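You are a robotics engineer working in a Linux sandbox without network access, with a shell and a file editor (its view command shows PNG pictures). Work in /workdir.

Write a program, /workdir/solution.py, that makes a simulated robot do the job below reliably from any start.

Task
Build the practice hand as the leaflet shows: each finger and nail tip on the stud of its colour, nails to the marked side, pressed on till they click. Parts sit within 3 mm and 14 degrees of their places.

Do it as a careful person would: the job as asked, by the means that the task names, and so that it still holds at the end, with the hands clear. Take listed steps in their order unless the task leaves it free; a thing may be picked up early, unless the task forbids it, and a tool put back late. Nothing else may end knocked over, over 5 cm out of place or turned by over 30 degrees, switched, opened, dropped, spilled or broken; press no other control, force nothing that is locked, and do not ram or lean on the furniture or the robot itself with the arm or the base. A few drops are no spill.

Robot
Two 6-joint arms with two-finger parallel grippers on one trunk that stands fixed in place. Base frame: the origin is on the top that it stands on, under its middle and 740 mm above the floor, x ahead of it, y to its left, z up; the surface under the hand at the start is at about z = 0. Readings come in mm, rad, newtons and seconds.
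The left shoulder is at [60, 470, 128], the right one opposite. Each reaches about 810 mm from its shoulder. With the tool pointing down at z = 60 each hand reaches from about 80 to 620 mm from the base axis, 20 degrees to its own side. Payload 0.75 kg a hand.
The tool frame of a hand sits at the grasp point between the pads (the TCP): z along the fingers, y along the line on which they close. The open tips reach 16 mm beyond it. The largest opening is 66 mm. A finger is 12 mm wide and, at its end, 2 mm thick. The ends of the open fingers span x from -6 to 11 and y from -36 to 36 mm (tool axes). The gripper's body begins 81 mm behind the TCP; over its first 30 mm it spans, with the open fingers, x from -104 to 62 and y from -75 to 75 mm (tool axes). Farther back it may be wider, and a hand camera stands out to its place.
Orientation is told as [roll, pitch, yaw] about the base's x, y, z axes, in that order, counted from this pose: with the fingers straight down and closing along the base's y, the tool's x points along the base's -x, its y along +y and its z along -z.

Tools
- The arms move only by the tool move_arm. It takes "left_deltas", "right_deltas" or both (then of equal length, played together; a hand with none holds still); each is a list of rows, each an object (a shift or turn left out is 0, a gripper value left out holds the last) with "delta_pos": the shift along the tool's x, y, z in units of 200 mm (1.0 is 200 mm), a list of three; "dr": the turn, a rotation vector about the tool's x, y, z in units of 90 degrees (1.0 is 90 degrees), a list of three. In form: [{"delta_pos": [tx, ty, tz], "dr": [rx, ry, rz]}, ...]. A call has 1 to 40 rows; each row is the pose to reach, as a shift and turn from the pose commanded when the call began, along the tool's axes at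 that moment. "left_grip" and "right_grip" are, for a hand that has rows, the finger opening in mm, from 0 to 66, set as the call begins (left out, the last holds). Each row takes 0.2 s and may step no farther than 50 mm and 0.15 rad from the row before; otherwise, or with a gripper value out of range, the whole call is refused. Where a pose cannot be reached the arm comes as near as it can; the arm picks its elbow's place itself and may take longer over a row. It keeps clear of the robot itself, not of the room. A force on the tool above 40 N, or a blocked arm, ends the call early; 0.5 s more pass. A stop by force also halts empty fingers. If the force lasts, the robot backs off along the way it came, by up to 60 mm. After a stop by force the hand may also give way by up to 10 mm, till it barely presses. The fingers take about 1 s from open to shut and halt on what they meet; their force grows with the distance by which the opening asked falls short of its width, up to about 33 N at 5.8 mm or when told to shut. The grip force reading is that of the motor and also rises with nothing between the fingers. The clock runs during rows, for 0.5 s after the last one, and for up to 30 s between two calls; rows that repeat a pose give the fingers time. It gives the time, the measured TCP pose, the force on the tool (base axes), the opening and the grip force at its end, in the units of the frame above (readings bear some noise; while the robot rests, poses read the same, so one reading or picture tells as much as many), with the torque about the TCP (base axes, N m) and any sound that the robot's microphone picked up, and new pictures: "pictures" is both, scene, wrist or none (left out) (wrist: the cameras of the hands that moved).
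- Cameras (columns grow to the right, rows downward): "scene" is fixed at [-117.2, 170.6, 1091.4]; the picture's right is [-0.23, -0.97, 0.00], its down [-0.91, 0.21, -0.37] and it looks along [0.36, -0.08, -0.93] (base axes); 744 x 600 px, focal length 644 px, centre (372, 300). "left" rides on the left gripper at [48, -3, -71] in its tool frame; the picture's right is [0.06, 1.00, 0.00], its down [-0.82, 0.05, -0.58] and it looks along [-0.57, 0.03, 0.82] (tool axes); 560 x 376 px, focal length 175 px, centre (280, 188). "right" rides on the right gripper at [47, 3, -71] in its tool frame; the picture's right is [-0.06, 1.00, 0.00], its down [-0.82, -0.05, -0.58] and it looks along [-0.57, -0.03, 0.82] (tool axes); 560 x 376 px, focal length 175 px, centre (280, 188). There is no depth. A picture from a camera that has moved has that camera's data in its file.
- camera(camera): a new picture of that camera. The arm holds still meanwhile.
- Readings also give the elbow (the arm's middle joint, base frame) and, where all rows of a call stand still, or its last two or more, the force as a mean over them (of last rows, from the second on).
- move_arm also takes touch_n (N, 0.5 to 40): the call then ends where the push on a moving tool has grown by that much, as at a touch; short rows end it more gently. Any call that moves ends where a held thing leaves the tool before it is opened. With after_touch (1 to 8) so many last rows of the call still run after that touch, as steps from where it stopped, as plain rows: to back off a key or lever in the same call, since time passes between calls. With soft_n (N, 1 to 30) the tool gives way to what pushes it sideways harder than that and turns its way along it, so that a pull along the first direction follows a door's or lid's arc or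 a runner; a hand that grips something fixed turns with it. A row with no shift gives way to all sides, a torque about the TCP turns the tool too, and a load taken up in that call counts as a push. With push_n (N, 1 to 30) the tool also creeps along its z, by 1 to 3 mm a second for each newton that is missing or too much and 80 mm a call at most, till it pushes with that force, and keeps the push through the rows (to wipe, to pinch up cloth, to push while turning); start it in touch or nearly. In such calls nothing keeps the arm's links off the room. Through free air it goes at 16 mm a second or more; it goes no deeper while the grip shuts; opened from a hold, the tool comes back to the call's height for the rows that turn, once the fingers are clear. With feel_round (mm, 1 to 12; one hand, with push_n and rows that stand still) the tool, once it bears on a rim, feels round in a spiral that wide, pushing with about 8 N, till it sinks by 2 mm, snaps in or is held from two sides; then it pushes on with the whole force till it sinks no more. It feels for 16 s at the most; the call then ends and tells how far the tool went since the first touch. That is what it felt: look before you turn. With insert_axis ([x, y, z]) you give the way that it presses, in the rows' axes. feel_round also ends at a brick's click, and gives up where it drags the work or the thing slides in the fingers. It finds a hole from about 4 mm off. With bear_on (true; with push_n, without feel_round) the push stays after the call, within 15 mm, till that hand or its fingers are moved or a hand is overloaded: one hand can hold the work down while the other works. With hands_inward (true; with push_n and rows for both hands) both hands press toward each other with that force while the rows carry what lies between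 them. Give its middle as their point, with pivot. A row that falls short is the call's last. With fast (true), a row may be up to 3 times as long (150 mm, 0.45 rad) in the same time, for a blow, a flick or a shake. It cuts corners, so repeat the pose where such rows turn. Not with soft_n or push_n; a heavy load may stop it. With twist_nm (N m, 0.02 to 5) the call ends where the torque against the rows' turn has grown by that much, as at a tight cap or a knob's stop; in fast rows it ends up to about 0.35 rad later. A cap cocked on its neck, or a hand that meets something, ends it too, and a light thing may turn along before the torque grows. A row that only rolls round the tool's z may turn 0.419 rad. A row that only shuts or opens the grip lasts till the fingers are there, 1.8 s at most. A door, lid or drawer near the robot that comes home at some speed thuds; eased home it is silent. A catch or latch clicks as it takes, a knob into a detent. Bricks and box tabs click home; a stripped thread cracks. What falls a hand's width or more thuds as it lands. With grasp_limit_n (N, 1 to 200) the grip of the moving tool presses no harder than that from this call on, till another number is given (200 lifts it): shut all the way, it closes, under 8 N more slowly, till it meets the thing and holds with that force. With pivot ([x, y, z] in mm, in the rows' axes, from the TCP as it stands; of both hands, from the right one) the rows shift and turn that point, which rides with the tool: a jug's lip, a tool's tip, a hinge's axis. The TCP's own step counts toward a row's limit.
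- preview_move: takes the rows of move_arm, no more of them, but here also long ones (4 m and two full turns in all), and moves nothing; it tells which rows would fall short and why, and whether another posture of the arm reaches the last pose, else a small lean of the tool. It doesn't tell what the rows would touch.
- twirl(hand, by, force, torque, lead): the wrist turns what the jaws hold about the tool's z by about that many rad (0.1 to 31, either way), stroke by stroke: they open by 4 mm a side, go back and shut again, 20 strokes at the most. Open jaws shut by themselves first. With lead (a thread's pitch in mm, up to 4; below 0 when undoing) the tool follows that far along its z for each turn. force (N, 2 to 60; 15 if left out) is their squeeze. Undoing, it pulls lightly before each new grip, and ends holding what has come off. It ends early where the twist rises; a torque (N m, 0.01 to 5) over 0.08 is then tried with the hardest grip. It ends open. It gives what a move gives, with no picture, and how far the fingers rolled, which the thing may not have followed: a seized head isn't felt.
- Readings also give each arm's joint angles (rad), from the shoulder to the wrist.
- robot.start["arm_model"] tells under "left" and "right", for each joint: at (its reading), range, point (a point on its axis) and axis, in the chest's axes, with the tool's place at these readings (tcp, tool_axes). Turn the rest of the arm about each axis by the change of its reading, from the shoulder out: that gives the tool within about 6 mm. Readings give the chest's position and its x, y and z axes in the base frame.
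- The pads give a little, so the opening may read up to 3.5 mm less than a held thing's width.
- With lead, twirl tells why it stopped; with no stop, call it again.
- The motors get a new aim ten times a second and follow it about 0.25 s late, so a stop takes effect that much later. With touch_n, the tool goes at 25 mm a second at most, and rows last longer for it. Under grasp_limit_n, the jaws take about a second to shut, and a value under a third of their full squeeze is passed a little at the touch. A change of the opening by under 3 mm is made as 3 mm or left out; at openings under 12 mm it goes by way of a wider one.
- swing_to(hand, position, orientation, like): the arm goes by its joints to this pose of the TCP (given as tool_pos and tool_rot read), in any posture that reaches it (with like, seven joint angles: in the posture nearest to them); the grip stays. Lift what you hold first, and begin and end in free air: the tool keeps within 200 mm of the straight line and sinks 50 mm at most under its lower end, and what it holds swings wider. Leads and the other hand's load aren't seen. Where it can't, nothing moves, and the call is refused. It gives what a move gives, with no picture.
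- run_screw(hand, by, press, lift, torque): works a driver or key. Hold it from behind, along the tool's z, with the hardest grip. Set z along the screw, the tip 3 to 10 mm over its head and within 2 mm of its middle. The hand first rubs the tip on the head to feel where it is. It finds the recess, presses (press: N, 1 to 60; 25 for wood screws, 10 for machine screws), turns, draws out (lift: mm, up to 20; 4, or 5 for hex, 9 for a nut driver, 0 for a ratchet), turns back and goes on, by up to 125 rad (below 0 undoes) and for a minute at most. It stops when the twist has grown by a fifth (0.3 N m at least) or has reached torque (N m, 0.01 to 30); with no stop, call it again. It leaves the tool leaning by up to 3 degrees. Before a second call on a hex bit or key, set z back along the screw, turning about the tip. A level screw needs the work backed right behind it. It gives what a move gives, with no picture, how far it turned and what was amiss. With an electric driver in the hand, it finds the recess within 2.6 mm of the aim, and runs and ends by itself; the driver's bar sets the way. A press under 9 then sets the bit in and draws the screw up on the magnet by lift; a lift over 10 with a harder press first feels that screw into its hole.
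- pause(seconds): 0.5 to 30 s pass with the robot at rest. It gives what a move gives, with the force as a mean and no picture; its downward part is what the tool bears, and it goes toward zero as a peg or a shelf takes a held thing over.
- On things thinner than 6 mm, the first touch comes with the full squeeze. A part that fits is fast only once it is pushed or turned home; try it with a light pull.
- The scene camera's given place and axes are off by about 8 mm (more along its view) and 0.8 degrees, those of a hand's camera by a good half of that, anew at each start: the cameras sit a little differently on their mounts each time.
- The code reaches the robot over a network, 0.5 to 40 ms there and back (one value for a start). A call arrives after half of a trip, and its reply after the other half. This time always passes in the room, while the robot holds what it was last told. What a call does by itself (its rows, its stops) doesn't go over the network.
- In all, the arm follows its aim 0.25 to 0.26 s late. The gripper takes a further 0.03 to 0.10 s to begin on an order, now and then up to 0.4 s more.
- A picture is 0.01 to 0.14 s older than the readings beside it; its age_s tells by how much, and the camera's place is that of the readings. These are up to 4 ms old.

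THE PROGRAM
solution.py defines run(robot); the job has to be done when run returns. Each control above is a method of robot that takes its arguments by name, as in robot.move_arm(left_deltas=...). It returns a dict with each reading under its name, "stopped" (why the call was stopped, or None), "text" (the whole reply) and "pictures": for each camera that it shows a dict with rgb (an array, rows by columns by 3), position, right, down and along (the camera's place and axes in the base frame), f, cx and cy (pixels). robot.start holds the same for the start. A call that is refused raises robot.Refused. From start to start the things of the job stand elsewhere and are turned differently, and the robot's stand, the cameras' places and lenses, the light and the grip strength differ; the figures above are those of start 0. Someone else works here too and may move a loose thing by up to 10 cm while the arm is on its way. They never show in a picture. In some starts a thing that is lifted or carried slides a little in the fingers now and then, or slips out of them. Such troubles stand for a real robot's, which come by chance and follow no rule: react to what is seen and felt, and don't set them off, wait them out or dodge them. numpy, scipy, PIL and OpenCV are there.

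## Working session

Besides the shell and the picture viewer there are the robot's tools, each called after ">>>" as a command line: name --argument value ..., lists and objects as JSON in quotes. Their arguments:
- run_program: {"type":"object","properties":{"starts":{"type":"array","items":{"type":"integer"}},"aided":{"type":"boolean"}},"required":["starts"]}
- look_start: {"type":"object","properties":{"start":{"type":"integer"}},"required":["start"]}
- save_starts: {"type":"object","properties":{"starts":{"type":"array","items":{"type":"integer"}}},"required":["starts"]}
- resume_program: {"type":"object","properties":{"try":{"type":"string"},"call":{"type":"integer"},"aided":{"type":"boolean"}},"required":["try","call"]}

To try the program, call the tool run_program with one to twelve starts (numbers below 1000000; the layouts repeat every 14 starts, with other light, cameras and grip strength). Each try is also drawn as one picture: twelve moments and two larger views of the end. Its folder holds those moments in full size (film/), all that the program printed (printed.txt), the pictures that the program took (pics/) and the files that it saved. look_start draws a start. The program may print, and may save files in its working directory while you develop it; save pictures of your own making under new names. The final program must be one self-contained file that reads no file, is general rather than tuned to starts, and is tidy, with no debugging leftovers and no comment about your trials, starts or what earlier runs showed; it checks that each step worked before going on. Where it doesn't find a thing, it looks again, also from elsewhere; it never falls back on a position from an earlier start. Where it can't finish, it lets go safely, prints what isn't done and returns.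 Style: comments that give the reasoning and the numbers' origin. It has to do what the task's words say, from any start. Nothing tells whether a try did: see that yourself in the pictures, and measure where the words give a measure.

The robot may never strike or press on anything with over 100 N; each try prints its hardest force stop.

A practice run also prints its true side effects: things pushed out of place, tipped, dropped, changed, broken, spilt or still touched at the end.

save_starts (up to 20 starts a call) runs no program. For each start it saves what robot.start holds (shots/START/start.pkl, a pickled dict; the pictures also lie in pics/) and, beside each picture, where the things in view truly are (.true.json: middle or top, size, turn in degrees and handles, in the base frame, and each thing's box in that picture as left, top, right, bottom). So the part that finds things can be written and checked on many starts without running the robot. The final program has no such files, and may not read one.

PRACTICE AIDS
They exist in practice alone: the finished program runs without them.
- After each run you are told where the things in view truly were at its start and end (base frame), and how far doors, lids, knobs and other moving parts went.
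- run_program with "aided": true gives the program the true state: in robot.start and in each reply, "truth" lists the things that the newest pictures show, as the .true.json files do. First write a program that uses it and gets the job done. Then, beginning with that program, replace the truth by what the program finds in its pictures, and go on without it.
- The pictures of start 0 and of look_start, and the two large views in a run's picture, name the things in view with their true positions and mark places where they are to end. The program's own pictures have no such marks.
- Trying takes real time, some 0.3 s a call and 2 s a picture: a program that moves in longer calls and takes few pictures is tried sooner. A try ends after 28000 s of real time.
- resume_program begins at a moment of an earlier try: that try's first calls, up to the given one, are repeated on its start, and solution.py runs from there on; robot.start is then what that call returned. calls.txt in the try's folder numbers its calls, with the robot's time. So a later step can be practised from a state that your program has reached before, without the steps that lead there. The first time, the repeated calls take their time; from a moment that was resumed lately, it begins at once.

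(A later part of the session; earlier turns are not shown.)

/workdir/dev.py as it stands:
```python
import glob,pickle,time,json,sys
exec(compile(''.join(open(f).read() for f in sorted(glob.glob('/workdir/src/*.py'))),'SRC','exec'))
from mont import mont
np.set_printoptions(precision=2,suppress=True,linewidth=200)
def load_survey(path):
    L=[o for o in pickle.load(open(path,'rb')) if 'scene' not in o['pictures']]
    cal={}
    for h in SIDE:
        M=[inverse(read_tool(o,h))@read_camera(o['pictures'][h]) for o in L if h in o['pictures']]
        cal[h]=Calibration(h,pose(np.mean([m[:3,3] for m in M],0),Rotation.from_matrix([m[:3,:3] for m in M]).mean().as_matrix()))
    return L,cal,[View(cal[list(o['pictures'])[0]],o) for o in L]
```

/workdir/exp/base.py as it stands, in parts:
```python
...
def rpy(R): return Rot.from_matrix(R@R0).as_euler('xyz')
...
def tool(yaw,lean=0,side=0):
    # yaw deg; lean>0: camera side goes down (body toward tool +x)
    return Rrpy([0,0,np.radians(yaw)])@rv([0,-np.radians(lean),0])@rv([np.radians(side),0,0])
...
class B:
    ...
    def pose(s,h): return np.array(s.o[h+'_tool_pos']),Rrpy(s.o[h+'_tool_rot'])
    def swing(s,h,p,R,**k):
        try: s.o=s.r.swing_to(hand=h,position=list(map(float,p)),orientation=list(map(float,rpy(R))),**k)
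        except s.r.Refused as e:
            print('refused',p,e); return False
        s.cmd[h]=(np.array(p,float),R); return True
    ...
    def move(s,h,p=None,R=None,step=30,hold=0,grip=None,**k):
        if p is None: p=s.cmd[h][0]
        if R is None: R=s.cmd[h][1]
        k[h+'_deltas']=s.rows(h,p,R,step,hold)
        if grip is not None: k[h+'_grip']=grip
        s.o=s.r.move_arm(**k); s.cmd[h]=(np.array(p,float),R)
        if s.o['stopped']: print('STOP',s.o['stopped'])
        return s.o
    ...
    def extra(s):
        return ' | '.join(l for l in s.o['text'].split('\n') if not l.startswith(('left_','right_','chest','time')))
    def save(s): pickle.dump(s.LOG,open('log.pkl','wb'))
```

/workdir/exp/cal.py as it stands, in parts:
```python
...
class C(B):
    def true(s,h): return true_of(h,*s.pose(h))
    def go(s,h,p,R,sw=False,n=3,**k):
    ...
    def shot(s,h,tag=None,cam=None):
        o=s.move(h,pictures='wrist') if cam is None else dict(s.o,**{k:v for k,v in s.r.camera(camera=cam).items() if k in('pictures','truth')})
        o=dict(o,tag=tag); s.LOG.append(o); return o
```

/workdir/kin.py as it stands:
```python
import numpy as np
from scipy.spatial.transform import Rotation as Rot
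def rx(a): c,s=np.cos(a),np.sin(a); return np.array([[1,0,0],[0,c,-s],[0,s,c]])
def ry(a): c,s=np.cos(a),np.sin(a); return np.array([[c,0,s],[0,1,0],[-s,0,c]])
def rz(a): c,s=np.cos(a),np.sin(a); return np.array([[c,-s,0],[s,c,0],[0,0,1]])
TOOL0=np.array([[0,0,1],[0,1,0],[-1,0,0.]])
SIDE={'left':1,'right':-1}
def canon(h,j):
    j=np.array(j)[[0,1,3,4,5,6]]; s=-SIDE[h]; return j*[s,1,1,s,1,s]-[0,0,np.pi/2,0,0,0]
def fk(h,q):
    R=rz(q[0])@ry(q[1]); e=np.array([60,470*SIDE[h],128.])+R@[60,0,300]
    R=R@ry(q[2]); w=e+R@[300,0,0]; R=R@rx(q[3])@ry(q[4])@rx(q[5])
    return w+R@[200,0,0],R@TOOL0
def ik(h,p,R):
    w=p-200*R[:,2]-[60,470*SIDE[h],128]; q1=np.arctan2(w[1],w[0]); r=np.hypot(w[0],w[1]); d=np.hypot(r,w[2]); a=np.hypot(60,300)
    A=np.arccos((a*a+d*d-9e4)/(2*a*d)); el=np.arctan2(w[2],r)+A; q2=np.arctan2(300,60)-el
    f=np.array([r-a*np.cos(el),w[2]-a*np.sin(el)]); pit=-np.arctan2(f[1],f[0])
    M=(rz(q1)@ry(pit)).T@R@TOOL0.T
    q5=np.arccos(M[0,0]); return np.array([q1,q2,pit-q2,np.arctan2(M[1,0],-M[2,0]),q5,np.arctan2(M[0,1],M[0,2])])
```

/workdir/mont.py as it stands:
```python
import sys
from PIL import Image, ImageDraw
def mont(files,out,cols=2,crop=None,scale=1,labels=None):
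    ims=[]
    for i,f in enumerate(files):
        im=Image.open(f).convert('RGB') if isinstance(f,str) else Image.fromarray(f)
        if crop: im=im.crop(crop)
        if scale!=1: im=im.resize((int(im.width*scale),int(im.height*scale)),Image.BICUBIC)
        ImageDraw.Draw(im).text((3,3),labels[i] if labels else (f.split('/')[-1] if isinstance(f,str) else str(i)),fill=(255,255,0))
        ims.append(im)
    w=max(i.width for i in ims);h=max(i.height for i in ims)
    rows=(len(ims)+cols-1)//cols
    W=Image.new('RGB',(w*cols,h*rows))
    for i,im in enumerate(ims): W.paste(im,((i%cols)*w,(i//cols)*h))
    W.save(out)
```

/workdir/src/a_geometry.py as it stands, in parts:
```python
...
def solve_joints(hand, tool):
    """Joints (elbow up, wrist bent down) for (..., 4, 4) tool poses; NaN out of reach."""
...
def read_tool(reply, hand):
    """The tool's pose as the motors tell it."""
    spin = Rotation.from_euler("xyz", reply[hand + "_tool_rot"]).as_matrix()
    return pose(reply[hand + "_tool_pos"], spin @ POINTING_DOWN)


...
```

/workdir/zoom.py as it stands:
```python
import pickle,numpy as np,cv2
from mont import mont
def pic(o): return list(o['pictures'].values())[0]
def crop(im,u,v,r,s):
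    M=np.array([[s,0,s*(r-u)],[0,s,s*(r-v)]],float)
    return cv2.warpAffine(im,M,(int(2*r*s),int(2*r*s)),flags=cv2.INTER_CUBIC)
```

```bash
cd /workdir; export OMP_NUM_THREADS=1 OPENBLAS_NUM_THREADS=1
cat > exp/e5.py <<'E'
def tr(o,size):
    for t in o.get('truth',[]):
        if 'size' in t and list(t['size'])==size: return t
def show(b,h,tag,size=[18,18,63]):
    o=b.shot(h,tag); t=tr(o,size); s=tr(o,[138,124,114]); p,R=b.true(h)
    print(tag,'tcp',p,np.degrees(rpy(R)),'w',o[h+'_grip_width'],o[h+'_gripper_force'],'F',o[h+'_force'],'part',t and (t['centre'],t['yaw'],t['tilt'],t['foot_top_z']),'stand',s and (s['centre'],s['yaw']),b.extra())
    return t
def run(robot):
    b=C(robot); h='left'
    R=tool(-53); b.go(h,[165,293,200],R,sw=True,n=1); b.move(h,grip=36); b.go(h,[165,293,105],R); show(b,h,'above')
    b.go(h,[165,293,66],R); show(b,h,'at')
    b.move(h,grip=0,hold=5); print(b.extra()); show(b,h,'grip')
    b.go(h,[165,293,180],R,n=1); show(b,h,'lift')
    R=tool(-84); b.go(h,[256,6,190],R); t=show(b,h,'over')
    p=np.array([256,6,190.])
    for i in range(2):
        p=p+np.array([256.5,6.3,104+31.5+13])-t['centre']; b.go(h,p,R,n=5); t=show(b,h,'servo')
    b.save()
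E
cat kin.py exp/base.py exp/cal.py exp/e5.py > solution.py
```

```text
(no output)
```

>>> run_program --starts '[0]' --aided true

```text
start 0: the program ran to its end; ended at 30 s after 33 calls; force stops 0; side effects: hand middle is still touched; picture: runs/007_start0/film.png
truly, at the start (base frame, mm): practice hand stand middle [256.0, 11.0, 57.0], turned 96.0 degrees; practice thumb middle [120.0, 213.0, 35.0], turned -90.0 degrees; nail tip middle [332.0, -281.0, 8.0], turned -178.0 degrees; yellow banded finger middle [205.0, 213.0, 42.0], turned -55.0 degrees; nail tip middle [189.0, -315.0, 7.0], turned -89.0 degrees; green banded finger middle [165.0, 293.0, 47.0], turned 127.0 degrees; nail tip middle [169.0, -174.0, 35.0], turned -32.0 degrees; blue banded finger middle [177.0, 349.0, 8.0], turned 95.0 degrees; nail tip middle [0.0, -118.0, 8.0], turned -64.0 degrees; purple banded finger middle [273.0, 136.0, 7.0], turned 68.0 degrees; nail tip middle [32.0, -254.0, 6.0], turned -166.0 degrees; practice hand parts board middle [168.0, -213.0, 10.0], turned -92.0 degrees; practice hand parts board middle [165.0, 253.0, 10.0], turned -90.0 degrees; practice hand leaflet middle [471.0, -75.0, 133.0], turned -95.0 degrees; towel middle [420.0, 779.0, 20.0], its own corners [[342.0, 677.0, 22.0], [396.0, 792.0, 2.0], [340.0, 905.0, 8.0], [535.0, 748.0, 3.0]], 36% lying open
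truly, at the end (base frame, mm): practice hand stand middle [256.0, 11.0, 57.0], turned 96.0 degrees; practice thumb middle [120.0, 213.0, 35.0], turned -90.0 degrees; nail tip middle [332.0, -281.0, 8.0], turned -178.0 degrees; yellow banded finger middle [205.0, 213.0, 42.0], turned -55.0 degrees; nail tip middle [189.0, -315.0, 7.0], turned -89.0 degrees; green banded finger middle [256.0, 7.0, 145.0], turned 97.0 degrees; nail tip middle [169.0, -174.0, 35.0], turned -32.0 degrees; blue banded finger middle [177.0, 349.0, 8.0], turned 95.0 degrees; nail tip middle [0.0, -118.0, 8.0], turned -64.0 degrees; purple banded finger middle [273.0, 136.0, 7.0], turned 68.0 degrees; nail tip middle [32.0, -254.0, 6.0], turned -166.0 degrees; practice hand leaflet middle [471.0, -75.0, 133.0], turned -95.0 degrees; practice hand parts board middle [168.0, -213.0, 10.0], turned -92.0 degrees; practice hand parts board middle [165.0, 253.0, 10.0], turned -90.0 degrees
above tcp [165.09 292.42 105.13] [  0.2    0.06 -52.88] w 35.9 0.1 F [0.6, -0.8, 1.7] part ([165.0, 293.0, 47.0], 127.0, 0, [15.0, 78.0]) stand ([256.0, 11.0, 57.0], 96.0) left joints allow a turn about the tool's z of: [3.142, -2.967]
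at tcp [163.63 294.65  65.22] [  0.05   0.4  -53.13] w 35.9 0.1 F [1.8, -2.4, -0.6] part ([165.0, 293.0, 47.0], 127.0, 0, [15.0, 78.0]) stand ([256.0, 11.0, 57.0], 96.0) left joints allow a turn about the tool's z of: [2.967, -2.967]
left joints allow a turn about the tool's z of: [2.967, -2.967]
grip tcp [163.43 295.19  65.06] [  0.     0.64 -53.12] w 16.0 33.3 F [-0.7, -0.9, -0.4] part ([165.0, 293.0, 47.0], 128.0, 0, [15.0, 78.0]) stand ([256.0, 11.0, 57.0], 96.0) left joints allow a turn about the tool's z of: [2.967, -2.967]
lift tcp [164.75 293.1  180.64] [  0.07   0.16 -53.1 ] w 15.8 33.2 F [-1.0, -1.1, -1.8] part ([167.0, 290.0, 162.0], 128.0, 2, [130.0, 194.0]) stand ([256.0, 11.0, 57.0], 96.0) left joints allow a turn about the tool's z of: [2.967, -2.967]
over tcp [256.14   6.42 186.22] [  0.     0.71 -84.14] w 15.8 33.4 F [1.8, -4.0, -1.1] part ([259.0, 3.0, 166.0], 97.0, 2, [134.0, 198.0]) stand ([256.0, 11.0, 57.0], 96.0) left joints allow a turn about the tool's z of: [2.618, -3.316]
servo tcp [253.14   9.11 172.52] [ -0.03   0.22 -83.81] w 15.8 32.9 F [3.0, -7.3, 0.5] part ([256.0, 6.0, 153.0], 97.0, 2, [121.0, 185.0]) stand ([256.0, 11.0, 57.0], 96.0) left joints allow a turn about the tool's z of: [2.618, -3.316]
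servo tcp [253.19   9.7  164.5 ] [  0.02   0.4  -84.09] w 15.8 33.0 F [0.4, -2.4, -2.1] part ([256.0, 7.0, 145.0], 97.0, 1, [113.0, 176.0]) stand ([256.0, 11.0, 57.0], 96.0) left joints allow a turn about the tool's z of: [2.618, -3.316]
```

```bash
cd /workdir; export OMP_NUM_THREADS=1 OPENBLAS_NUM_THREADS=1; cut -c1-260 runs/007_start0/calls.txt | tail -12; ls runs/007_start0 runs/007_start0/pics | head -30; python3 -c "
import pickle,json
from zoom import *
L=pickle.load(open('runs/007_start0/log.pkl','rb'))
mont([pic(L[i])['rgb'] for i in (0,1,2,3,4,6)],'v/a.png',cols=3,crop=(160,20,400,230),scale=2.5)
print(L[-1]['text']); print({k:v for k,v in L[-1].items() if k not in('pictures','truth','text')})
"
```

```text
22 22.3 s move_arm
23 23.0 s move_arm
24 23.8 s move_arm
25 24.5 s move_arm
26 25.2 s move_arm
27 26.0 s move_arm
28 26.7 s move_arm
29 27.4 s move_arm
30 28.1 s move_arm
31 28.9 s move_arm
32 29.6 s move_arm
33 30.3 s move_arm
runs/007_start0:
calls.txt
film
film.png
log.pkl
pics
printed.txt
solution.py

runs/007_start0/pics:
000_left.json
000_left.png
000_right.json
000_right.png
000_scene.json
000_scene.png
007_left.json
007_left.png
012_left.json
012_left.png
015_left.json
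015_left.png
018_left.json
018_left.png
024_left.json
024_left.png
030_left.json
030_left.png
038_left.json
038_left.png
time: 30.3
left_tool_pos: [245.2, 0.0, 169.7]
left_tool_rot: [-0.064, -0.094, -1.525]
left_force: [0.4, -2.4, -2.1]
left_mean force: [0.38, -1.3, -2.14]
left_moment: [-0.05, 0.0, 0.02]
left_grip_width: 15.8
left_gripper_force: 33.0
left_joint angles: [1.159, 0.482, 0.0, 1.082, 0.094, 1.513, -0.374]
left_elbow: [136.9, 294.0, 366.1]
right_tool_pos: [298.4, -354.3, 339.2]
right_tool_rot: [-0.007, 0.018, 0.0]
right_force: [-0.7, -0.5, -0.1]
right_mean force: [-0.41, 0.18, -0.07]
right_moment: [0.01, -0.01, -0.02]
right_grip_width: 65.9
right_gripper_force: 0.2
right_joint angles: [0.45, -0.236, 0.0, 1.449, 0.002, 1.95, 0.45]
right_elbow: [49.0, -474.9, 433.9]
left joints allow a turn about the tool's z of: [2.618, -3.316]
chest position: [0.1, -0.0, 128.0]
chest axes: [[1.0, 0.0, 0.0], [0.0, 1.0, 0.0], [0.0, 0.0, 1.0]]
{'stopped': None, 'time': 30.3, 'left_tool_pos': [245.2, 0.0, 169.7], 'left_tool_rot': [-0.064, -0.094, -1.525], 'left_force': [0.4, -2.4, -2.1], 'left_mean force': [0.38, -1.3, -2.14], 'left_moment': [-0.05, 0.0, 0.02], 'left_grip_width': 15.8, 'left_gripper_force': 33.0, 'left_joint angles': [1.159, 0.482, 0.0, 1.082, 0.094, 1.513, -0.374], 'left_elbow': [136.9, 294.0, 366.1], 'right_tool_pos': [298.4, -354.3, 339.2], 'right_tool_rot': [-0.007, 0.018, 0.0], 'right_force': [-0.7, -0.5, -0.1], 'right_mean force': [-0.41, 0.18, -0.07], 'right_moment': [0.01, -0.01, -0.02], 'right_grip_width': 65.9, 'right_gripper_force': 0.2, 'right_joint angles': [0.45, -0.236, 0.0, 1.449, 0.002, 1.95, 0.45], 'right_elbow': [49.0, -474.9, 433.9], "left joints allow a turn about the tool's z of": [2.618, -3.316], 'chest position': [0.1, -0.0, 128.0], 'chest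 axes': [[1.0, 0.0, 0.0], [0.0, 1.0, 0.0], [0.0, 0.0, 1.0]], 'tag': 'servo'}
```

View /workdir/v/a.png

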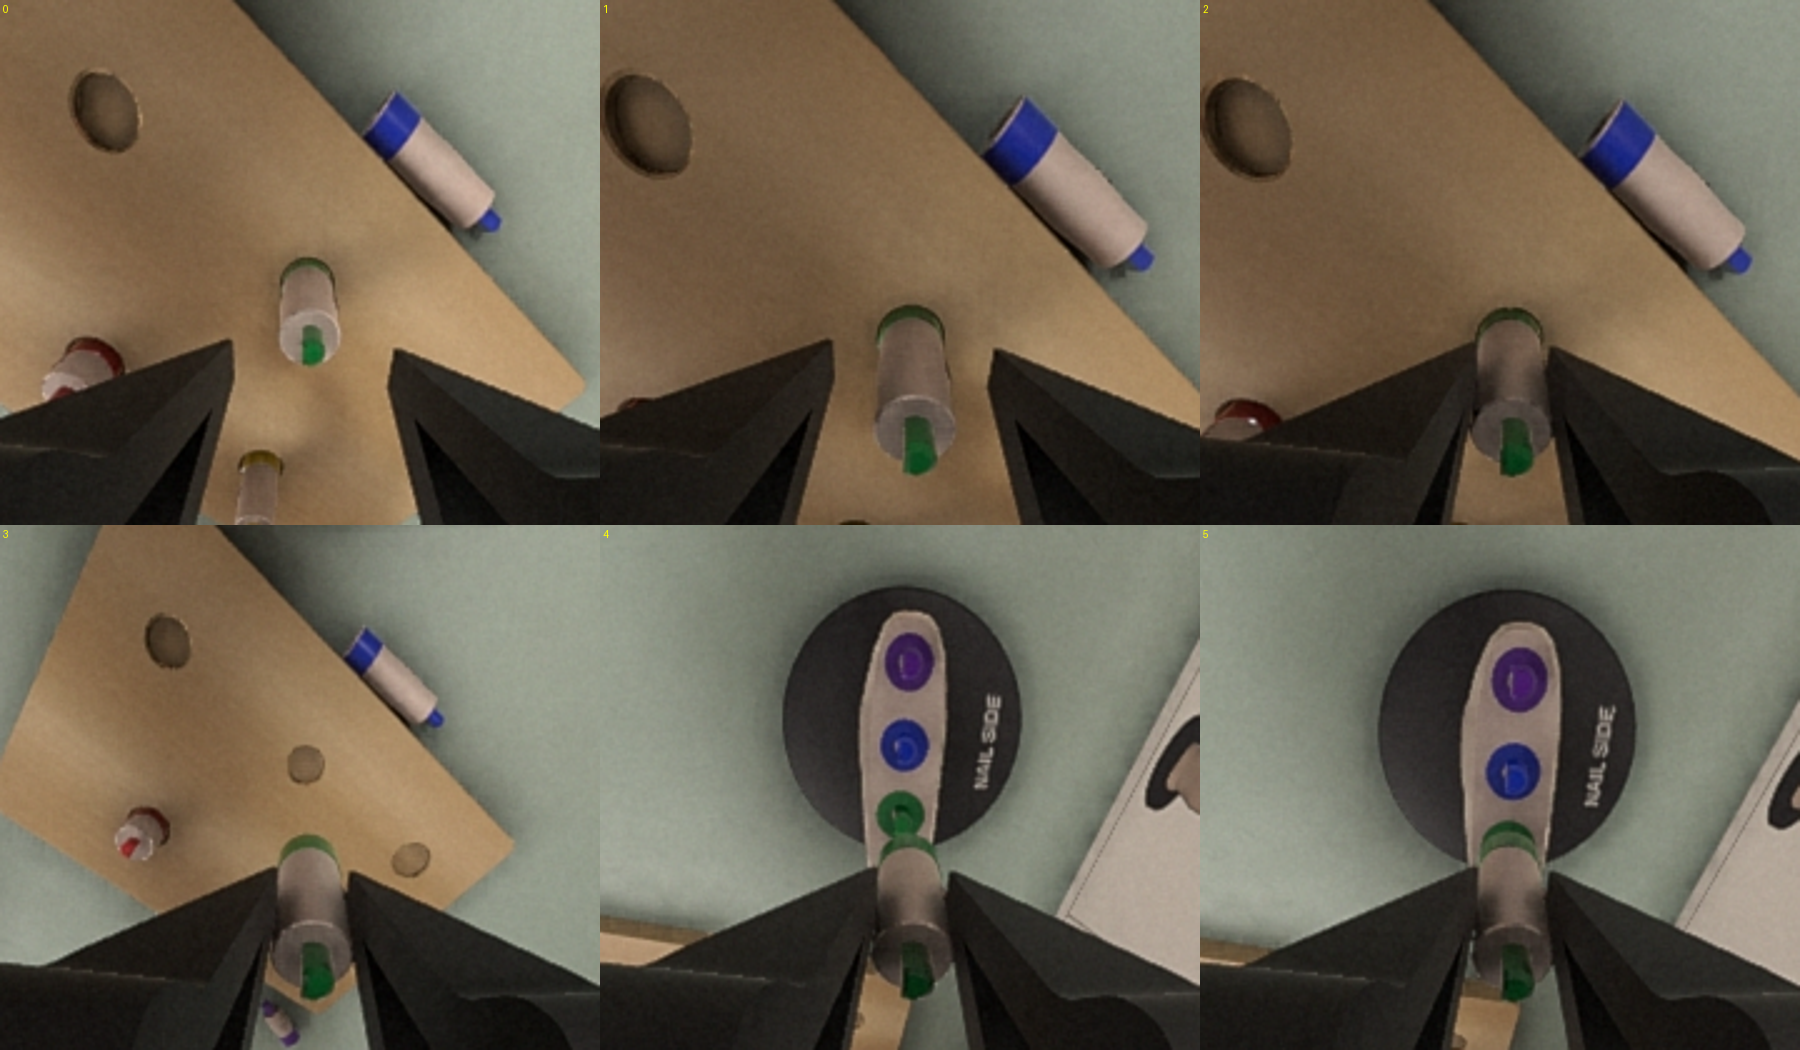

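```bash
cd /workdir; cat > exp/e6h.py <<'E'
def tr(o,size):
    for t in o.get('truth',[]):
        if 'size' in t and list(t['size'])==size: return t
def ex(b): return ' | '.join(l for l in b.extra().split(' | ') if 'joints allow' not in l)
def show(b,h,tag,size=[18,18,63]):
    o=b.shot(h,tag); t=tr(o,size); s=tr(o,[138,124,114]); p,R=b.true(h)
    print(tag,'tcp',p.round(1),np.degrees(rpy(R)).round(1),'w',o[h+'_grip_width'],'F',o[h+'_force'],'part',t and (t['centre'],t['yaw'],t['tilt']),'stand',s and (s['centre'],s['yaw']),ex(b))
    return t
def resync(b,h):
    p,R=b.pose(h); b.swing(h,p+[0,0,12],R)
E
cat > exp/e6.py <<'E'
def run(robot):
    b=C(robot); h='left'; R=tool(-84); resync(b,h)
    for off in ([4,0,0],[0,3,0],[2,0,0],[0,1,0]):
        p=np.array([253.3,9.3,173])+off
        b.go(h,p+[0,0,10],R,n=2); b.go(h,p,R,n=3); show(b,h,'pre%s'%off)
        b.move(h,hold=9,push_n=15); print(b.o['time'],b.true(h)[0],b.o['left_force'],ex(b))
        b.cmd[h]=b.pose(h); resync(b,h) if 0 else None
        t=show(b,h,'post')
        if t['centre'][2]<138: break
        p,Q=b.pose(h); b.swing(h,p+[0,0,30],Q)
    b.save()
E
cat kin.py exp/base.py exp/cal.py exp/e6h.py exp/e6.py > solution.py
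```

```text
(no output)
```

>>> resume_program --try "007_start0" --call 26 --aided true

```text
start 0: the program ran to its end; ended at 65 s after 44 calls; force stops 0; side effects: hand middle is still touched; picture: runs/008_start0/film.png
truly, at the start (base frame, mm): practice hand stand middle [256.0, 11.0, 57.0], turned 96.0 degrees; practice thumb middle [120.0, 213.0, 35.0], turned -90.0 degrees; nail tip middle [332.0, -281.0, 8.0], turned -178.0 degrees; yellow banded finger middle [205.0, 213.0, 42.0], turned -55.0 degrees; nail tip middle [189.0, -315.0, 7.0], turned -89.0 degrees; green banded finger middle [165.0, 293.0, 47.0], turned 127.0 degrees; nail tip middle [169.0, -174.0, 35.0], turned -32.0 degrees; blue banded finger middle [177.0, 349.0, 8.0], turned 95.0 degrees; nail tip middle [0.0, -118.0, 8.0], turned -64.0 degrees; purple banded finger middle [273.0, 136.0, 7.0], turned 68.0 degrees; nail tip middle [32.0, -254.0, 6.0], turned -166.0 degrees; practice hand parts board middle [168.0, -213.0, 10.0], turned -92.0 degrees; practice hand parts board middle [165.0, 253.0, 10.0], turned -90.0 degrees; practice hand leaflet middle [471.0, -75.0, 133.0], turned -95.0 degrees; towel middle [420.0, 779.0, 20.0], its own corners [[342.0, 677.0, 22.0], [396.0, 792.0, 2.0], [340.0, 905.0, 8.0], [535.0, 748.0, 3.0]], 36% lying open
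truly, at the end (base frame, mm): practice hand stand middle [256.0, 11.0, 57.0], turned 96.0 degrees; practice thumb middle [120.0, 213.0, 35.0], turned -90.0 degrees; nail tip middle [332.0, -281.0, 8.0], turned -178.0 degrees; yellow banded finger middle [205.0, 213.0, 42.0], turned -55.0 degrees; nail tip middle [189.0, -315.0, 7.0], turned -89.0 degrees; green banded finger middle [256.0, 3.0, 129.0], turned 95.0 degrees; nail tip middle [169.0, -174.0, 35.0], turned -32.0 degrees; blue banded finger middle [177.0, 349.0, 8.0], turned 95.0 degrees; nail tip middle [0.0, -118.0, 8.0], turned -64.0 degrees; purple banded finger middle [273.0, 136.0, 7.0], turned 68.0 degrees; nail tip middle [32.0, -254.0, 6.0], turned -166.0 degrees; practice hand leaflet middle [471.0, -75.0, 133.0], turned -95.0 degrees; practice hand parts board middle [168.0, -213.0, 10.0], turned -92.0 degrees; practice hand parts board middle [165.0, 253.0, 10.0], turned -90.0 degrees
pre[4, 0, 0] tcp [258.8  10.3 173.3] [  0.1   0.1 -83.9] w 15.8 F [2.7, -5.6, 1.6] part ([262.0, 7.0, 153.0], 97.0, 3) stand ([256.0, 11.0, 57.0], 96.0) 
34.6 [259.61   4.98 164.63] [1.1, -3.0, 15.2] 
post tcp [259.6   4.9 164.6] [  1.   -3.1 -84. ] w 15.3 F [0.8, -2.0, 14.9] part ([263.0, 1.0, 145.0], 97.0, 6) stand ([256.0, 11.0, 57.0], 96.0) 
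pre[0, 3, 0] tcp [251.6  11.5 172. ] [ -0.2   0.3 -83.9] w 15.3 F [1.4, -4.2, 0.4] part ([254.0, 8.0, 152.0], 97.0, 7) stand ([256.0, 11.0, 57.0], 96.0) 
44.5 [251.82   6.27 165.53] [-0.9, -0.5, 14.9] 
post tcp [251.8   6.2 165.5] [  0.6  -3.4 -84.4] w 14.9 F [-0.1, -0.2, 14.7] part ([255.0, 2.0, 146.0], 97.0, 15) stand ([256.0, 11.0, 57.0], 96.0) 
pre[2, 0, 0] tcp [256.2   9.3 174.8] [  0.1  -0.3 -83.9] w 14.9 F [3.1, -8.8, 1.1] part ([259.0, 6.0, 155.0], 97.0, 15) stand ([256.0, 11.0, 57.0], 96.0) 
54.5 [256.62   2.49 165.59] [1.8, -5.9, 14.7] 
post tcp [256.6   2.5 165.6] [  1.1  -3.9 -84.2] w 14.7 F [1.9, -4.7, 14.1] part ([260.0, -1.0, 146.0], 97.0, 26) stand ([256.0, 11.0, 57.0], 96.0) 
pre[0, 1, 0] tcp [253.    9.4 173.1] [ -0.1   0.  -84.1] w 14.7 F [2.6, -6.8, 0.2] part ([256.0, 6.0, 153.0], 96.0, 26) stand ([256.0, 11.0, 57.0], 96.0) 
64.5 [252.75   4.87 149.78] [1.1, 0.4, 14.0] 
post tcp [252.7   4.8 149.8] [  0.6  -2.2 -84.2] w 14.1 F [0.5, -0.1, 12.9] part ([256.0, 3.0, 129.0], 95.0, 56) stand ([256.0, 11.0, 57.0], 96.0)
```

```bash
cd /workdir
cat > exp/e7.py <<'E'
def run(robot):
    b=B(robot); D=[]
    def jm(h,q,hold=0):
        p,R=fk(h,q); o=b.move(h,p,R,hold=hold); D.append((h,q.copy(),{k:v for k,v in o.items() if k.startswith(h) or k=='time'}))
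    for h in('left','right'):
        s=SIDE[h]
        p,R=b.pose(h); b.move(h,[p[0],p[1],max(p[2],300)])
        for P,yaw,lean in (([180,20*s,230],-90*s,0),([200,250*s,150],-45*s,0),([180,20*s,230],-20*s,20)):
            R=tool(yaw,lean); b.swing(h,P,R); q0=ik(h,np.array(P,float),R)
            sg=np.array([1,1,-1,1,1,1])
            seq=[0,.04,.045,.04,.035,.03,.025,.02,.015,.01,0,-.005,-.005,0,.005,.01,.015,.02,.025,.03] if lean==0 else [.04,0,-.04,0]
            for a in seq: jm(h,q0+a*sg)
            if lean==0:
                for i in range(3): jm(h,q0+a*sg,hold=9)
        b.swing(h,[240,s*420,300],tool(0))
    pickle.dump(D,open('log.pkl','wb'))
E
cat kin.py exp/base.py exp/e7.py > solution.py
```

```text
(no output)
```

>>> run_program --starts '[0,1,2]' --aided true

```text
start 0: the program ran to its end; ended at 112 s after 110 calls; force stops 0; side effects: none; picture: runs/009_start0/film.png
truly, at the start (base frame, mm): practice hand stand middle [256.0, 11.0, 57.0], turned 96.0 degrees; practice thumb middle [120.0, 213.0, 35.0], turned -90.0 degrees; nail tip middle [332.0, -281.0, 8.0], turned -178.0 degrees; yellow banded finger middle [205.0, 213.0, 42.0], turned -55.0 degrees; nail tip middle [189.0, -315.0, 7.0], turned -89.0 degrees; green banded finger middle [165.0, 293.0, 47.0], turned 127.0 degrees; nail tip middle [169.0, -174.0, 35.0], turned -32.0 degrees; blue banded finger middle [177.0, 349.0, 8.0], turned 95.0 degrees; nail tip middle [0.0, -118.0, 8.0], turned -64.0 degrees; purple banded finger middle [273.0, 136.0, 7.0], turned 68.0 degrees; nail tip middle [32.0, -254.0, 6.0], turned -166.0 degrees; practice hand parts board middle [168.0, -213.0, 10.0], turned -92.0 degrees; practice hand parts board middle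 [165.0, 253.0, 10.0], turned -90.0 degrees; practice hand leaflet middle [471.0, -75.0, 133.0], turned -95.0 degrees; towel middle [420.0, 779.0, 20.0], its own corners [[342.0, 677.0, 22.0], [396.0, 792.0, 2.0], [340.0, 905.0, 8.0], [535.0, 748.0, 3.0]], 36% lying open
truly, at the end (base frame, mm): practice hand stand middle [256.0, 11.0, 57.0], turned 96.0 degrees; practice thumb middle [120.0, 213.0, 35.0], turned -90.0 degrees; nail tip middle [332.0, -281.0, 8.0], turned -178.0 degrees; yellow banded finger middle [205.0, 213.0, 42.0], turned -55.0 degrees; nail tip middle [189.0, -315.0, 7.0], turned -89.0 degrees; green banded finger middle [165.0, 293.0, 47.0], turned 127.0 degrees; nail tip middle [169.0, -174.0, 35.0], turned -32.0 degrees; blue banded finger middle [177.0, 349.0, 8.0], turned 95.0 degrees; nail tip middle [0.0, -118.0, 8.0], turned -64.0 degrees; purple banded finger middle [273.0, 136.0, 7.0], turned 68.0 degrees; nail tip middle [32.0, -254.0, 6.0], turned -166.0 degrees; practice hand parts board middle [165.0, 253.0, 10.0], turned -90.0 degrees; practice hand parts board middle [168.0, -213.0, 10.0], turned -92.0 degrees

start 1: the program ran to its end; ended at 113 s after 110 calls; force stops 0; side effects: none; picture: runs/009_start1/film.png
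truly, at the start (base frame, mm): practice hand stand middle [175.0, 3.0, 57.0], turned 150.0 degrees; practice thumb middle [354.0, 197.0, 10.0], turned 6.0 degrees; nail tip middle [312.0, -266.0, 9.0], turned 166.0 degrees; yellow banded finger middle [209.0, 154.0, 8.0], turned -98.0 degrees; nail tip middle [163.0, -110.0, 9.0], turned -89.0 degrees; green banded finger middle [15.0, 262.0, 9.0], turned 160.0 degrees; nail tip middle [307.0, -315.0, 9.0], turned 32.0 degrees; blue banded finger middle [156.0, 128.0, 8.0], turned 59.0 degrees; nail tip middle [187.0, -218.0, 34.0], turned 52.0 degrees; purple banded finger middle [37.0, 224.0, 8.0], turned 180.0 degrees; nail tip middle [122.0, -285.0, 33.0], turned -84.0 degrees; practice hand parts board middle [176.0, -258.0, 10.0], turned -104.0 degrees; practice hand parts board middle [165.0, 253.0, 10.0], turned -90.0 degrees; practice hand leaflet middle [456.0, 131.0, 133.0], turned -100.0 degrees; towel middle [420.0, 779.0, 20.0], its own corners [[342.0, 677.0, 22.0], [396.0, 792.0, 2.0], [340.0, 905.0, 8.0], [535.0, 748.0, 3.0]], 36% lying open; tray middle [170.0, 767.0, 11.0], turned -90.0 degrees
truly, at the end (base frame, mm): practice hand stand middle [175.0, 3.0, 57.0], turned 150.0 degrees; practice thumb middle [354.0, 197.0, 10.0], turned 6.0 degrees; nail tip middle [312.0, -266.0, 9.0], turned 166.0 degrees; yellow banded finger middle [209.0, 154.0, 8.0], turned -98.0 degrees; nail tip middle [163.0, -110.0, 9.0], turned -89.0 degrees; green banded finger middle [15.0, 262.0, 9.0], turned 160.0 degrees; nail tip middle [307.0, -315.0, 9.0], turned 32.0 degrees; blue banded finger middle [156.0, 128.0, 8.0], turned 59.0 degrees; nail tip middle [187.0, -218.0, 34.0], turned 52.0 degrees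; purple banded finger middle [37.0, 224.0, 8.0], turned 180.0 degrees; nail tip middle [122.0, -285.0, 33.0], turned -84.0 degrees; practice hand parts board middle [176.0, -258.0, 10.0], turned -104.0 degrees; practice hand parts board middle [165.0, 253.0, 10.0], turned -90.0 degrees; practice hand leaflet middle [456.0, 131.0, 133.0], turned -100.0 degrees

start 2: the program ran to its end; ended at 111 s after 110 calls; force stops 0; side effects: none; picture: runs/009_start2/film.png
truly, at the start (base frame, mm): practice hand stand middle [147.0, -27.0, 57.0], turned -82.0 degrees; practice thumb middle [63.0, 184.0, 35.0], turned -96.0 degrees; nail tip middle [5.0, -204.0, 8.0], turned 11.0 degrees; yellow banded finger middle [51.0, 112.0, 8.0], turned -87.0 degrees; nail tip middle [54.0, -220.0, 34.0], turned -93.0 degrees; green banded finger middle [196.0, 251.0, 47.0], turned -116.0 degrees; nail tip middle [119.0, -170.0, 8.0], turned 101.0 degrees; blue banded finger middle [-14.0, 283.0, 8.0], turned -18.0 degrees; nail tip middle [227.0, -170.0, 7.0], turned 95.0 degrees; nail tip middle [-20.0, -296.0, 6.0], turned 157.0 degrees; towel middle [370.0, 729.0, 20.0], its own corners [[293.0, 627.0, 22.0], [347.0, 742.0, 2.0], [290.0, 855.0, 8.0], [485.0, 698.0, 3.0]], 36% lying open; practice hand parts board middle [132.0, -265.0, 10.0], turned -93.0 degrees; practice hand leaflet middle [419.0, -73.0, 133.0], turned -93.0 degrees; tray middle [120.0, 717.0, 11.0], turned -90.0 degrees; practice hand parts board middle [112.0, 219.0, 10.0], turned -96.0 degrees
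truly, at the end (base frame, mm): practice hand stand middle [147.0, -27.0, 57.0], turned -82.0 degrees; practice thumb middle [63.0, 184.0, 35.0], turned -96.0 degrees; nail tip middle [5.0, -204.0, 8.0], turned 11.0 degrees; yellow banded finger middle [51.0, 112.0, 8.0], turned -87.0 degrees; nail tip middle [54.0, -220.0, 34.0], turned -93.0 degrees; green banded finger middle [196.0, 251.0, 47.0], turned -116.0 degrees; nail tip middle [119.0, -170.0, 8.0], turned 101.0 degrees; blue banded finger middle [-14.0, 283.0, 8.0], turned -18.0 degrees; nail tip middle [227.0, -170.0, 7.0], turned 95.0 degrees; nail tip middle [-20.0, -296.0, 6.0], turned 157.0 degrees; practice hand parts board middle [132.0, -265.0, 10.0], turned -93.0 degrees; practice hand parts board middle [112.0, 219.0, 10.0], turned -96.0 degrees; tray middle [120.0, 717.0, 11.0], turned -90.0 degrees; towel middle [370.0, 729.0, 20.0], its own corners [[293.0, 627.0, 22.0], [347.0, 742.0, 2.0], [290.0, 855.0, 8.0], [485.0, 698.0, 3.0]], 36% lying open; practice hand leaflet middle [419.0, -73.0, 133.0], turned -93.0 degrees
```

```bash
cd /workdir; export OMP_NUM_THREADS=1 OPENBLAS_NUM_THREADS=1; cat > t_j.py <<'E'
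from dev import *
from kin import canon
for s,hh in ((0,'left'),):
    D=pickle.load(open(f'runs/009_start{s}/log.pkl','rb'))
    D=[d for d in D if d[0]==hh]
    for i,(h,q,o) in enumerate(D):
        if 23<=i<46 and i not in (24,25,34,42): continue
        r=solve_joints(h,read_tool(o,h)); r2=canon(h,o[h+'_joint angles'])
        print(i,'cmd%4.0f'%(1000*(q-D[i//23*23][1]))[0],'e',(1000*(q-r2)).round().astype(int),'ik-j',(1000*(r-r2)).round(1),'F',o[h+'_force'],o[h+'_moment'])
E
python3 t_j.py
```

```text
0 cmd   0 e [ -3 -10 -15   2  -1   8] ik-j [-1.1 -0.9  0.3  1.4  0.2 -1.2] F [-1.9, 6.9, -2.8] [-0.05, -0.06, 0.04]
1 cmd  40 e [  2  -6 -22   5   8   6] ik-j [ 0.7 -3.6  4.  -1.3 -1.9 -1.4] F [-2.1, 7.6, -3.1] [-0.03, 0.05, 0.03]
2 cmd  45 e [  6 -10 -15   3   4   9] ik-j [ 0.5 -2.5  2.   0.3 -0.1 -0.7] F [-2.9, 6.6, -2.4] [-0.07, 0.03, 0.04]
3 cmd  40 e [  1 -17  -7  -2  -4   4] ik-j [ 0.3 -3.   1.2  0.3 -0.8 -0.8] F [-1.4, 5.7, -2.1] [-0.07, -0.01, -0.04]
4 cmd  35 e [ -4 -22   0  -2  -8  -1] ik-j [ 0.3 -3.   3.1 -0.4 -1.1 -1. ] F [-1.2, 4.9, -3.3] [-0.06, -0.03, -0.07]
5 cmd  30 e [ -8 -27   5   0  -2  -6] ik-j [ 0.1 -1.6  1.6 -0.8 -0.3 -1.8] F [1.6, -4.6, 2.6] [0.02, -0.01, 0.0]
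6 cmd  25 e [ -6 -32  10  -3  -7 -11] ik-j [ 1.   0.  -1.4 -0.4  2.5 -1.2] F [1.7, -3.2, 2.4] [-0.01, -0.05, -0.06]
7 cmd  20 e [ -7 -35  -4   1   0  -9] ik-j [-0.1 -3.6  2.1  1.7 -2.3 -3. ] F [2.4, -7.3, 1.5] [0.01, -0.05, -0.07]
8 cmd  15 e [ -5 -37   1  -4  -3  -5] ik-j [-0.5 -0.2 -1.4  0.   2.2 -1.6] F [3.1, -8.0, 1.7] [0.09, -0.01, -0.06]
9 cmd  10 e [ -5 -31  -5  -4   4  -3] ik-j [ 0.8 -1.2  1.4 -0.1 -0.7 -0.2] F [2.5, -7.3, 2.4] [0.08, -0.02, -0.05]
10 cmd   0 e [ -6 -36   2  -2  -1 -10] ik-j [-0.4  0.2 -1.8  0.6  1.8 -0.2] F [2.5, -8.1, 2.2] [0.07, 0.0, -0.03]
11 cmd  -5 e [ -3 -39   3  -7  -4  -6] ik-j [-0.3 -3.8  2.4 -0.8 -2.3 -2.2] F [2.2, -8.5, 2.6] [0.03, -0.04, -0.04]
12 cmd  -5 e [ -3 -34   0   0  -2  -4] ik-j [-0.5 -0.5  0.4  1.1  0.8 -0.2] F [2.8, -7.6, 2.4] [0.01, 0.01, -0.03]
13 cmd   0 e [  2 -29  -8   3   3  -1] ik-j [-0.1 -0.7  0.1 -0.4  0.2 -2.7] F [2.2, -8.3, 2.5] [0.03, 0.0, 0.02]
14 cmd   5 e [  6 -24 -15   3  -1   1] ik-j [ 1.5 -2.3 -0.1 -1.6  0.4 -0.7] F [-0.6, 1.1, -2.7] [-0.07, 0.05, 0.08]
15 cmd  10 e [  6 -19 -18   1   2   2] ik-j [ 0.3 -1.1  0.5  0.4  0.4 -0.4] F [-1.9, 1.5, -1.8] [0.0, 0.05, -0.03]
16 cmd  15 e [  5 -12 -18   3   4   2] ik-j [ 0.7 -1.5  1.8 -0.   0.7 -0.5] F [-1.6, 6.4, -2.3] [-0.02, 0.06, 0.04]
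17 cmd  20 e [  5  -7 -20   6   5   2] ik-j [ 0.1 -0.9 -0.5 -0.4 -1.1 -0.8] F [-1.5, 5.6, -2.1] [0.03, 0.03, 0.03]
18 cmd  25 e [  5  -7 -18   2   5   2] ik-j [-0.6 -0.6  0.3  0.1  1.4  0.2] F [-1.7, 6.4, -2.1] [-0.07, 0.05, 0.08]
19 cmd  30 e [ 10  -9 -16  -1   1   7] ik-j [ 0.8 -3.   2.6 -0.8 -1.2 -1. ] F [-0.8, 7.0, -3.6] [-0.07, 0.02, -0.01]
20 cmd  30 e [  8  -9 -14  -1   0   7] ik-j [-0.3 -1.9  2.1 -0.8 -0.9 -0. ] F [-2.8, 6.1, -1.4] [-0.09, 0.04, 0.01]
21 cmd  30 e [  8  -9 -12  -1   0   7] ik-j [-0.1 -1.3  3.2  1.2 -1.1  0.5] F [-1.5, 5.4, -1.1] [-0.04, 0.01, 0.0]
22 cmd  30 e [  8 -11 -12  -1   0   7] ik-j [ 0.5 -2.4  1.9  1.1 -0.5 -0.9] F [-1.5, 5.9, -1.5] [-0.06, 0.0, 0.04]
24 cmd  40 e [  3   0 -21   7   6   3] ik-j [-0.7 -2.1  0.3  1.3  0.   0.1] F [-2.7, 2.4, -1.2] [-0.09, 0.0, 0.07]
25 cmd  45 e [  1  -4 -14   8  -2  -1] ik-j [-0.5 -1.6  0.7  0.9 -0.4 -2. ] F [-2.7, 3.4, -0.3] [-0.05, 0.0, 0.08]
34 cmd  -5 e [ -7 -17   1  -2  -3  -8] ik-j [ 0.3 -1.4  1.4 -0.1 -0.7 -0.8] F [3.7, -3.9, -0.2] [0.02, -0.04, -0.1]
42 cmd  30 e [  3  -3 -16   6   3   5] ik-j [-1.1 -2.4  2.5  1.8 -1.   0.5] F [-2.5, 3.5, -1.8] [-0.01, 0.03, 0.07]
46 cmd   0 e [  0   0 -31   9  10   5] ik-j [-1.9 -1.  -0.2  2.7  1.  -2.9] F [-1.3, 6.4, -1.7] [-0.03, 0.08, 0.05]
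47 cmd -40 e [ -6 -26  -7   2  -1 -10] ik-j [ 0.  -2.   2.   0.7 -1.6 -0.8] F [0.6, -6.7, 1.5] [0.05, -0.06, -0.03]
48 cmd -80 e [ -1 -29  -2  -3  -4  -5] ik-j [-0.  -1.7  2.1 -0.8 -0.3  0.1] F [0.2, -6.6, 2.7] [0.04, -0.08, -0.05]
49 cmd -40 e [  2  -5 -19   9   1   7] ik-j [-1.1 -2.7  2.9  1.4 -1.9 -0.5] F [-1.0, 5.9, -2.2] [-0.06, 0.1, 0.03]
```

```bash
cd /workdir
cat > exp/e8.py <<'E'
def run(robot):
    b=C(robot); h='left'
    R=tool(-53); b.go(h,[163,292,200],R,sw=True,n=1); b.move(h,grip=36); b.go(h,[163,292,105],R)
    b.go(h,[163,292,43],R); show(b,h,'at')
    b.move(h,grip=0,hold=5); show(b,h,'grip')
    b.go(h,[165,293,180],R,n=1)
    R=tool(-84); b.go(h,[254,7,175],R); t=show(b,h,'over')
    p=b.true(h)[0]+np.array([256.5,6.3,104+31.5+20])-t['centre']; b.go(h,p,R,n=3); t=show(b,h,'servo'); print(p)
    b.save()
E
cat kin.py exp/base.py exp/cal.py exp/e6h.py exp/e8.py > solution.py
```

```text
(no output)
```

>>> run_program --starts '[0]' --aided true

```text
start 0: the program ran to its end; ended at 24 s after 24 calls; force stops 0; side effects: hand middle is still touched; picture: runs/010_start0/film.png
truly, at the start (base frame, mm): practice hand stand middle [256.0, 11.0, 57.0], turned 96.0 degrees; practice thumb middle [120.0, 213.0, 35.0], turned -90.0 degrees; nail tip middle [332.0, -281.0, 8.0], turned -178.0 degrees; yellow banded finger middle [205.0, 213.0, 42.0], turned -55.0 degrees; nail tip middle [189.0, -315.0, 7.0], turned -89.0 degrees; green banded finger middle [165.0, 293.0, 47.0], turned 127.0 degrees; nail tip middle [169.0, -174.0, 35.0], turned -32.0 degrees; blue banded finger middle [177.0, 349.0, 8.0], turned 95.0 degrees; nail tip middle [0.0, -118.0, 8.0], turned -64.0 degrees; purple banded finger middle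 [273.0, 136.0, 7.0], turned 68.0 degrees; nail tip middle [32.0, -254.0, 6.0], turned -166.0 degrees; practice hand parts board middle [168.0, -213.0, 10.0], turned -92.0 degrees; practice hand parts board middle [165.0, 253.0, 10.0], turned -90.0 degrees; practice hand leaflet middle [471.0, -75.0, 133.0], turned -95.0 degrees; towel middle [420.0, 779.0, 20.0], its own corners [[342.0, 677.0, 22.0], [396.0, 792.0, 2.0], [340.0, 905.0, 8.0], [535.0, 748.0, 3.0]], 36% lying open
truly, at the end (base frame, mm): practice hand stand middle [256.0, 11.0, 57.0], turned 96.0 degrees; practice thumb middle [118.0, 213.0, 35.0], turned -89.0 degrees; nail tip middle [332.0, -281.0, 8.0], turned -178.0 degrees; yellow banded finger middle [203.0, 214.0, 42.0], turned -54.0 degrees; nail tip middle [189.0, -315.0, 7.0], turned -89.0 degrees; green banded finger middle [255.0, 6.0, 151.0], turned 97.0 degrees; nail tip middle [169.0, -174.0, 35.0], turned -32.0 degrees; blue banded finger middle [177.0, 349.0, 8.0], turned 95.0 degrees; nail tip middle [0.0, -118.0, 8.0], turned -64.0 degrees; purple banded finger middle [273.0, 136.0, 7.0], turned 68.0 degrees; nail tip middle [32.0, -254.0, 6.0], turned -166.0 degrees; practice hand leaflet middle [471.0, -75.0, 133.0], turned -95.0 degrees; practice hand parts board middle [168.0, -213.0, 10.0], turned -92.0 degrees; practice hand parts board middle [163.0, 253.0, 10.0], turned -89.0 degrees
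at tcp [162.7 292.5  41.3] [  0.2   0.2 -53. ] w 35.9 F [0.4, -0.6, -0.8] part ([165.0, 293.0, 47.0], 127.0, 0) stand ([256.0, 11.0, 57.0], 96.0) 
grip tcp [162.9 292.7  41.4] [  0.    0.2 -53.3] w 16.4 F [1.2, -0.2, 0.0] part ([162.0, 292.0, 47.0], 127.0, 1) stand ([256.0, 11.0, 57.0], 96.0) 
over tcp [254.3   4.8 170.5] [  0.    0.3 -84.2] w 16.4 F [3.7, -6.3, 1.1] part ([257.0, 5.0, 174.0], 96.0, 1) stand ([256.0, 11.0, 57.0], 96.0) 
servo tcp [252.4   6.7 147.9] [ -0.4   0.8 -84. ] w 16.4 F [1.8, -3.4, -0.3] part ([255.0, 6.0, 151.0], 97.0, 0) stand ([256.0, 11.0, 57.0], 96.0) 
[253.84   6.14 151.97]
```

```bash
cd /workdir; cat > exp/e6.py <<'E'
def run(robot):
    b=C(robot); h='left'; R=tool(-84); resync(b,h)
    for off in ([3,0,0],[0,3,0],[0,-3,0]):
        p=np.array([253.8,6.5,150])+off
        b.go(h,p+[0,0,10],R,n=2); b.go(h,p,R,n=3); show(b,h,'pre%s'%off)
        b.move(h,hold=2,push_n=15,feel_round=4); print(b.o['time'],b.true(h)[0],b.o['left_force'],ex(b))
        t=show(b,h,'post')
        p,Q=b.pose(h); b.move(h,b.cmd[h][0]+[0,0,35],step=5);  t=show(b,h,'pulled'); resync(b,h)
    b.save()
E
cat kin.py exp/base.py exp/cal.py exp/e6h.py exp/e6.py > solution.py
```

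```text
(no output)
```

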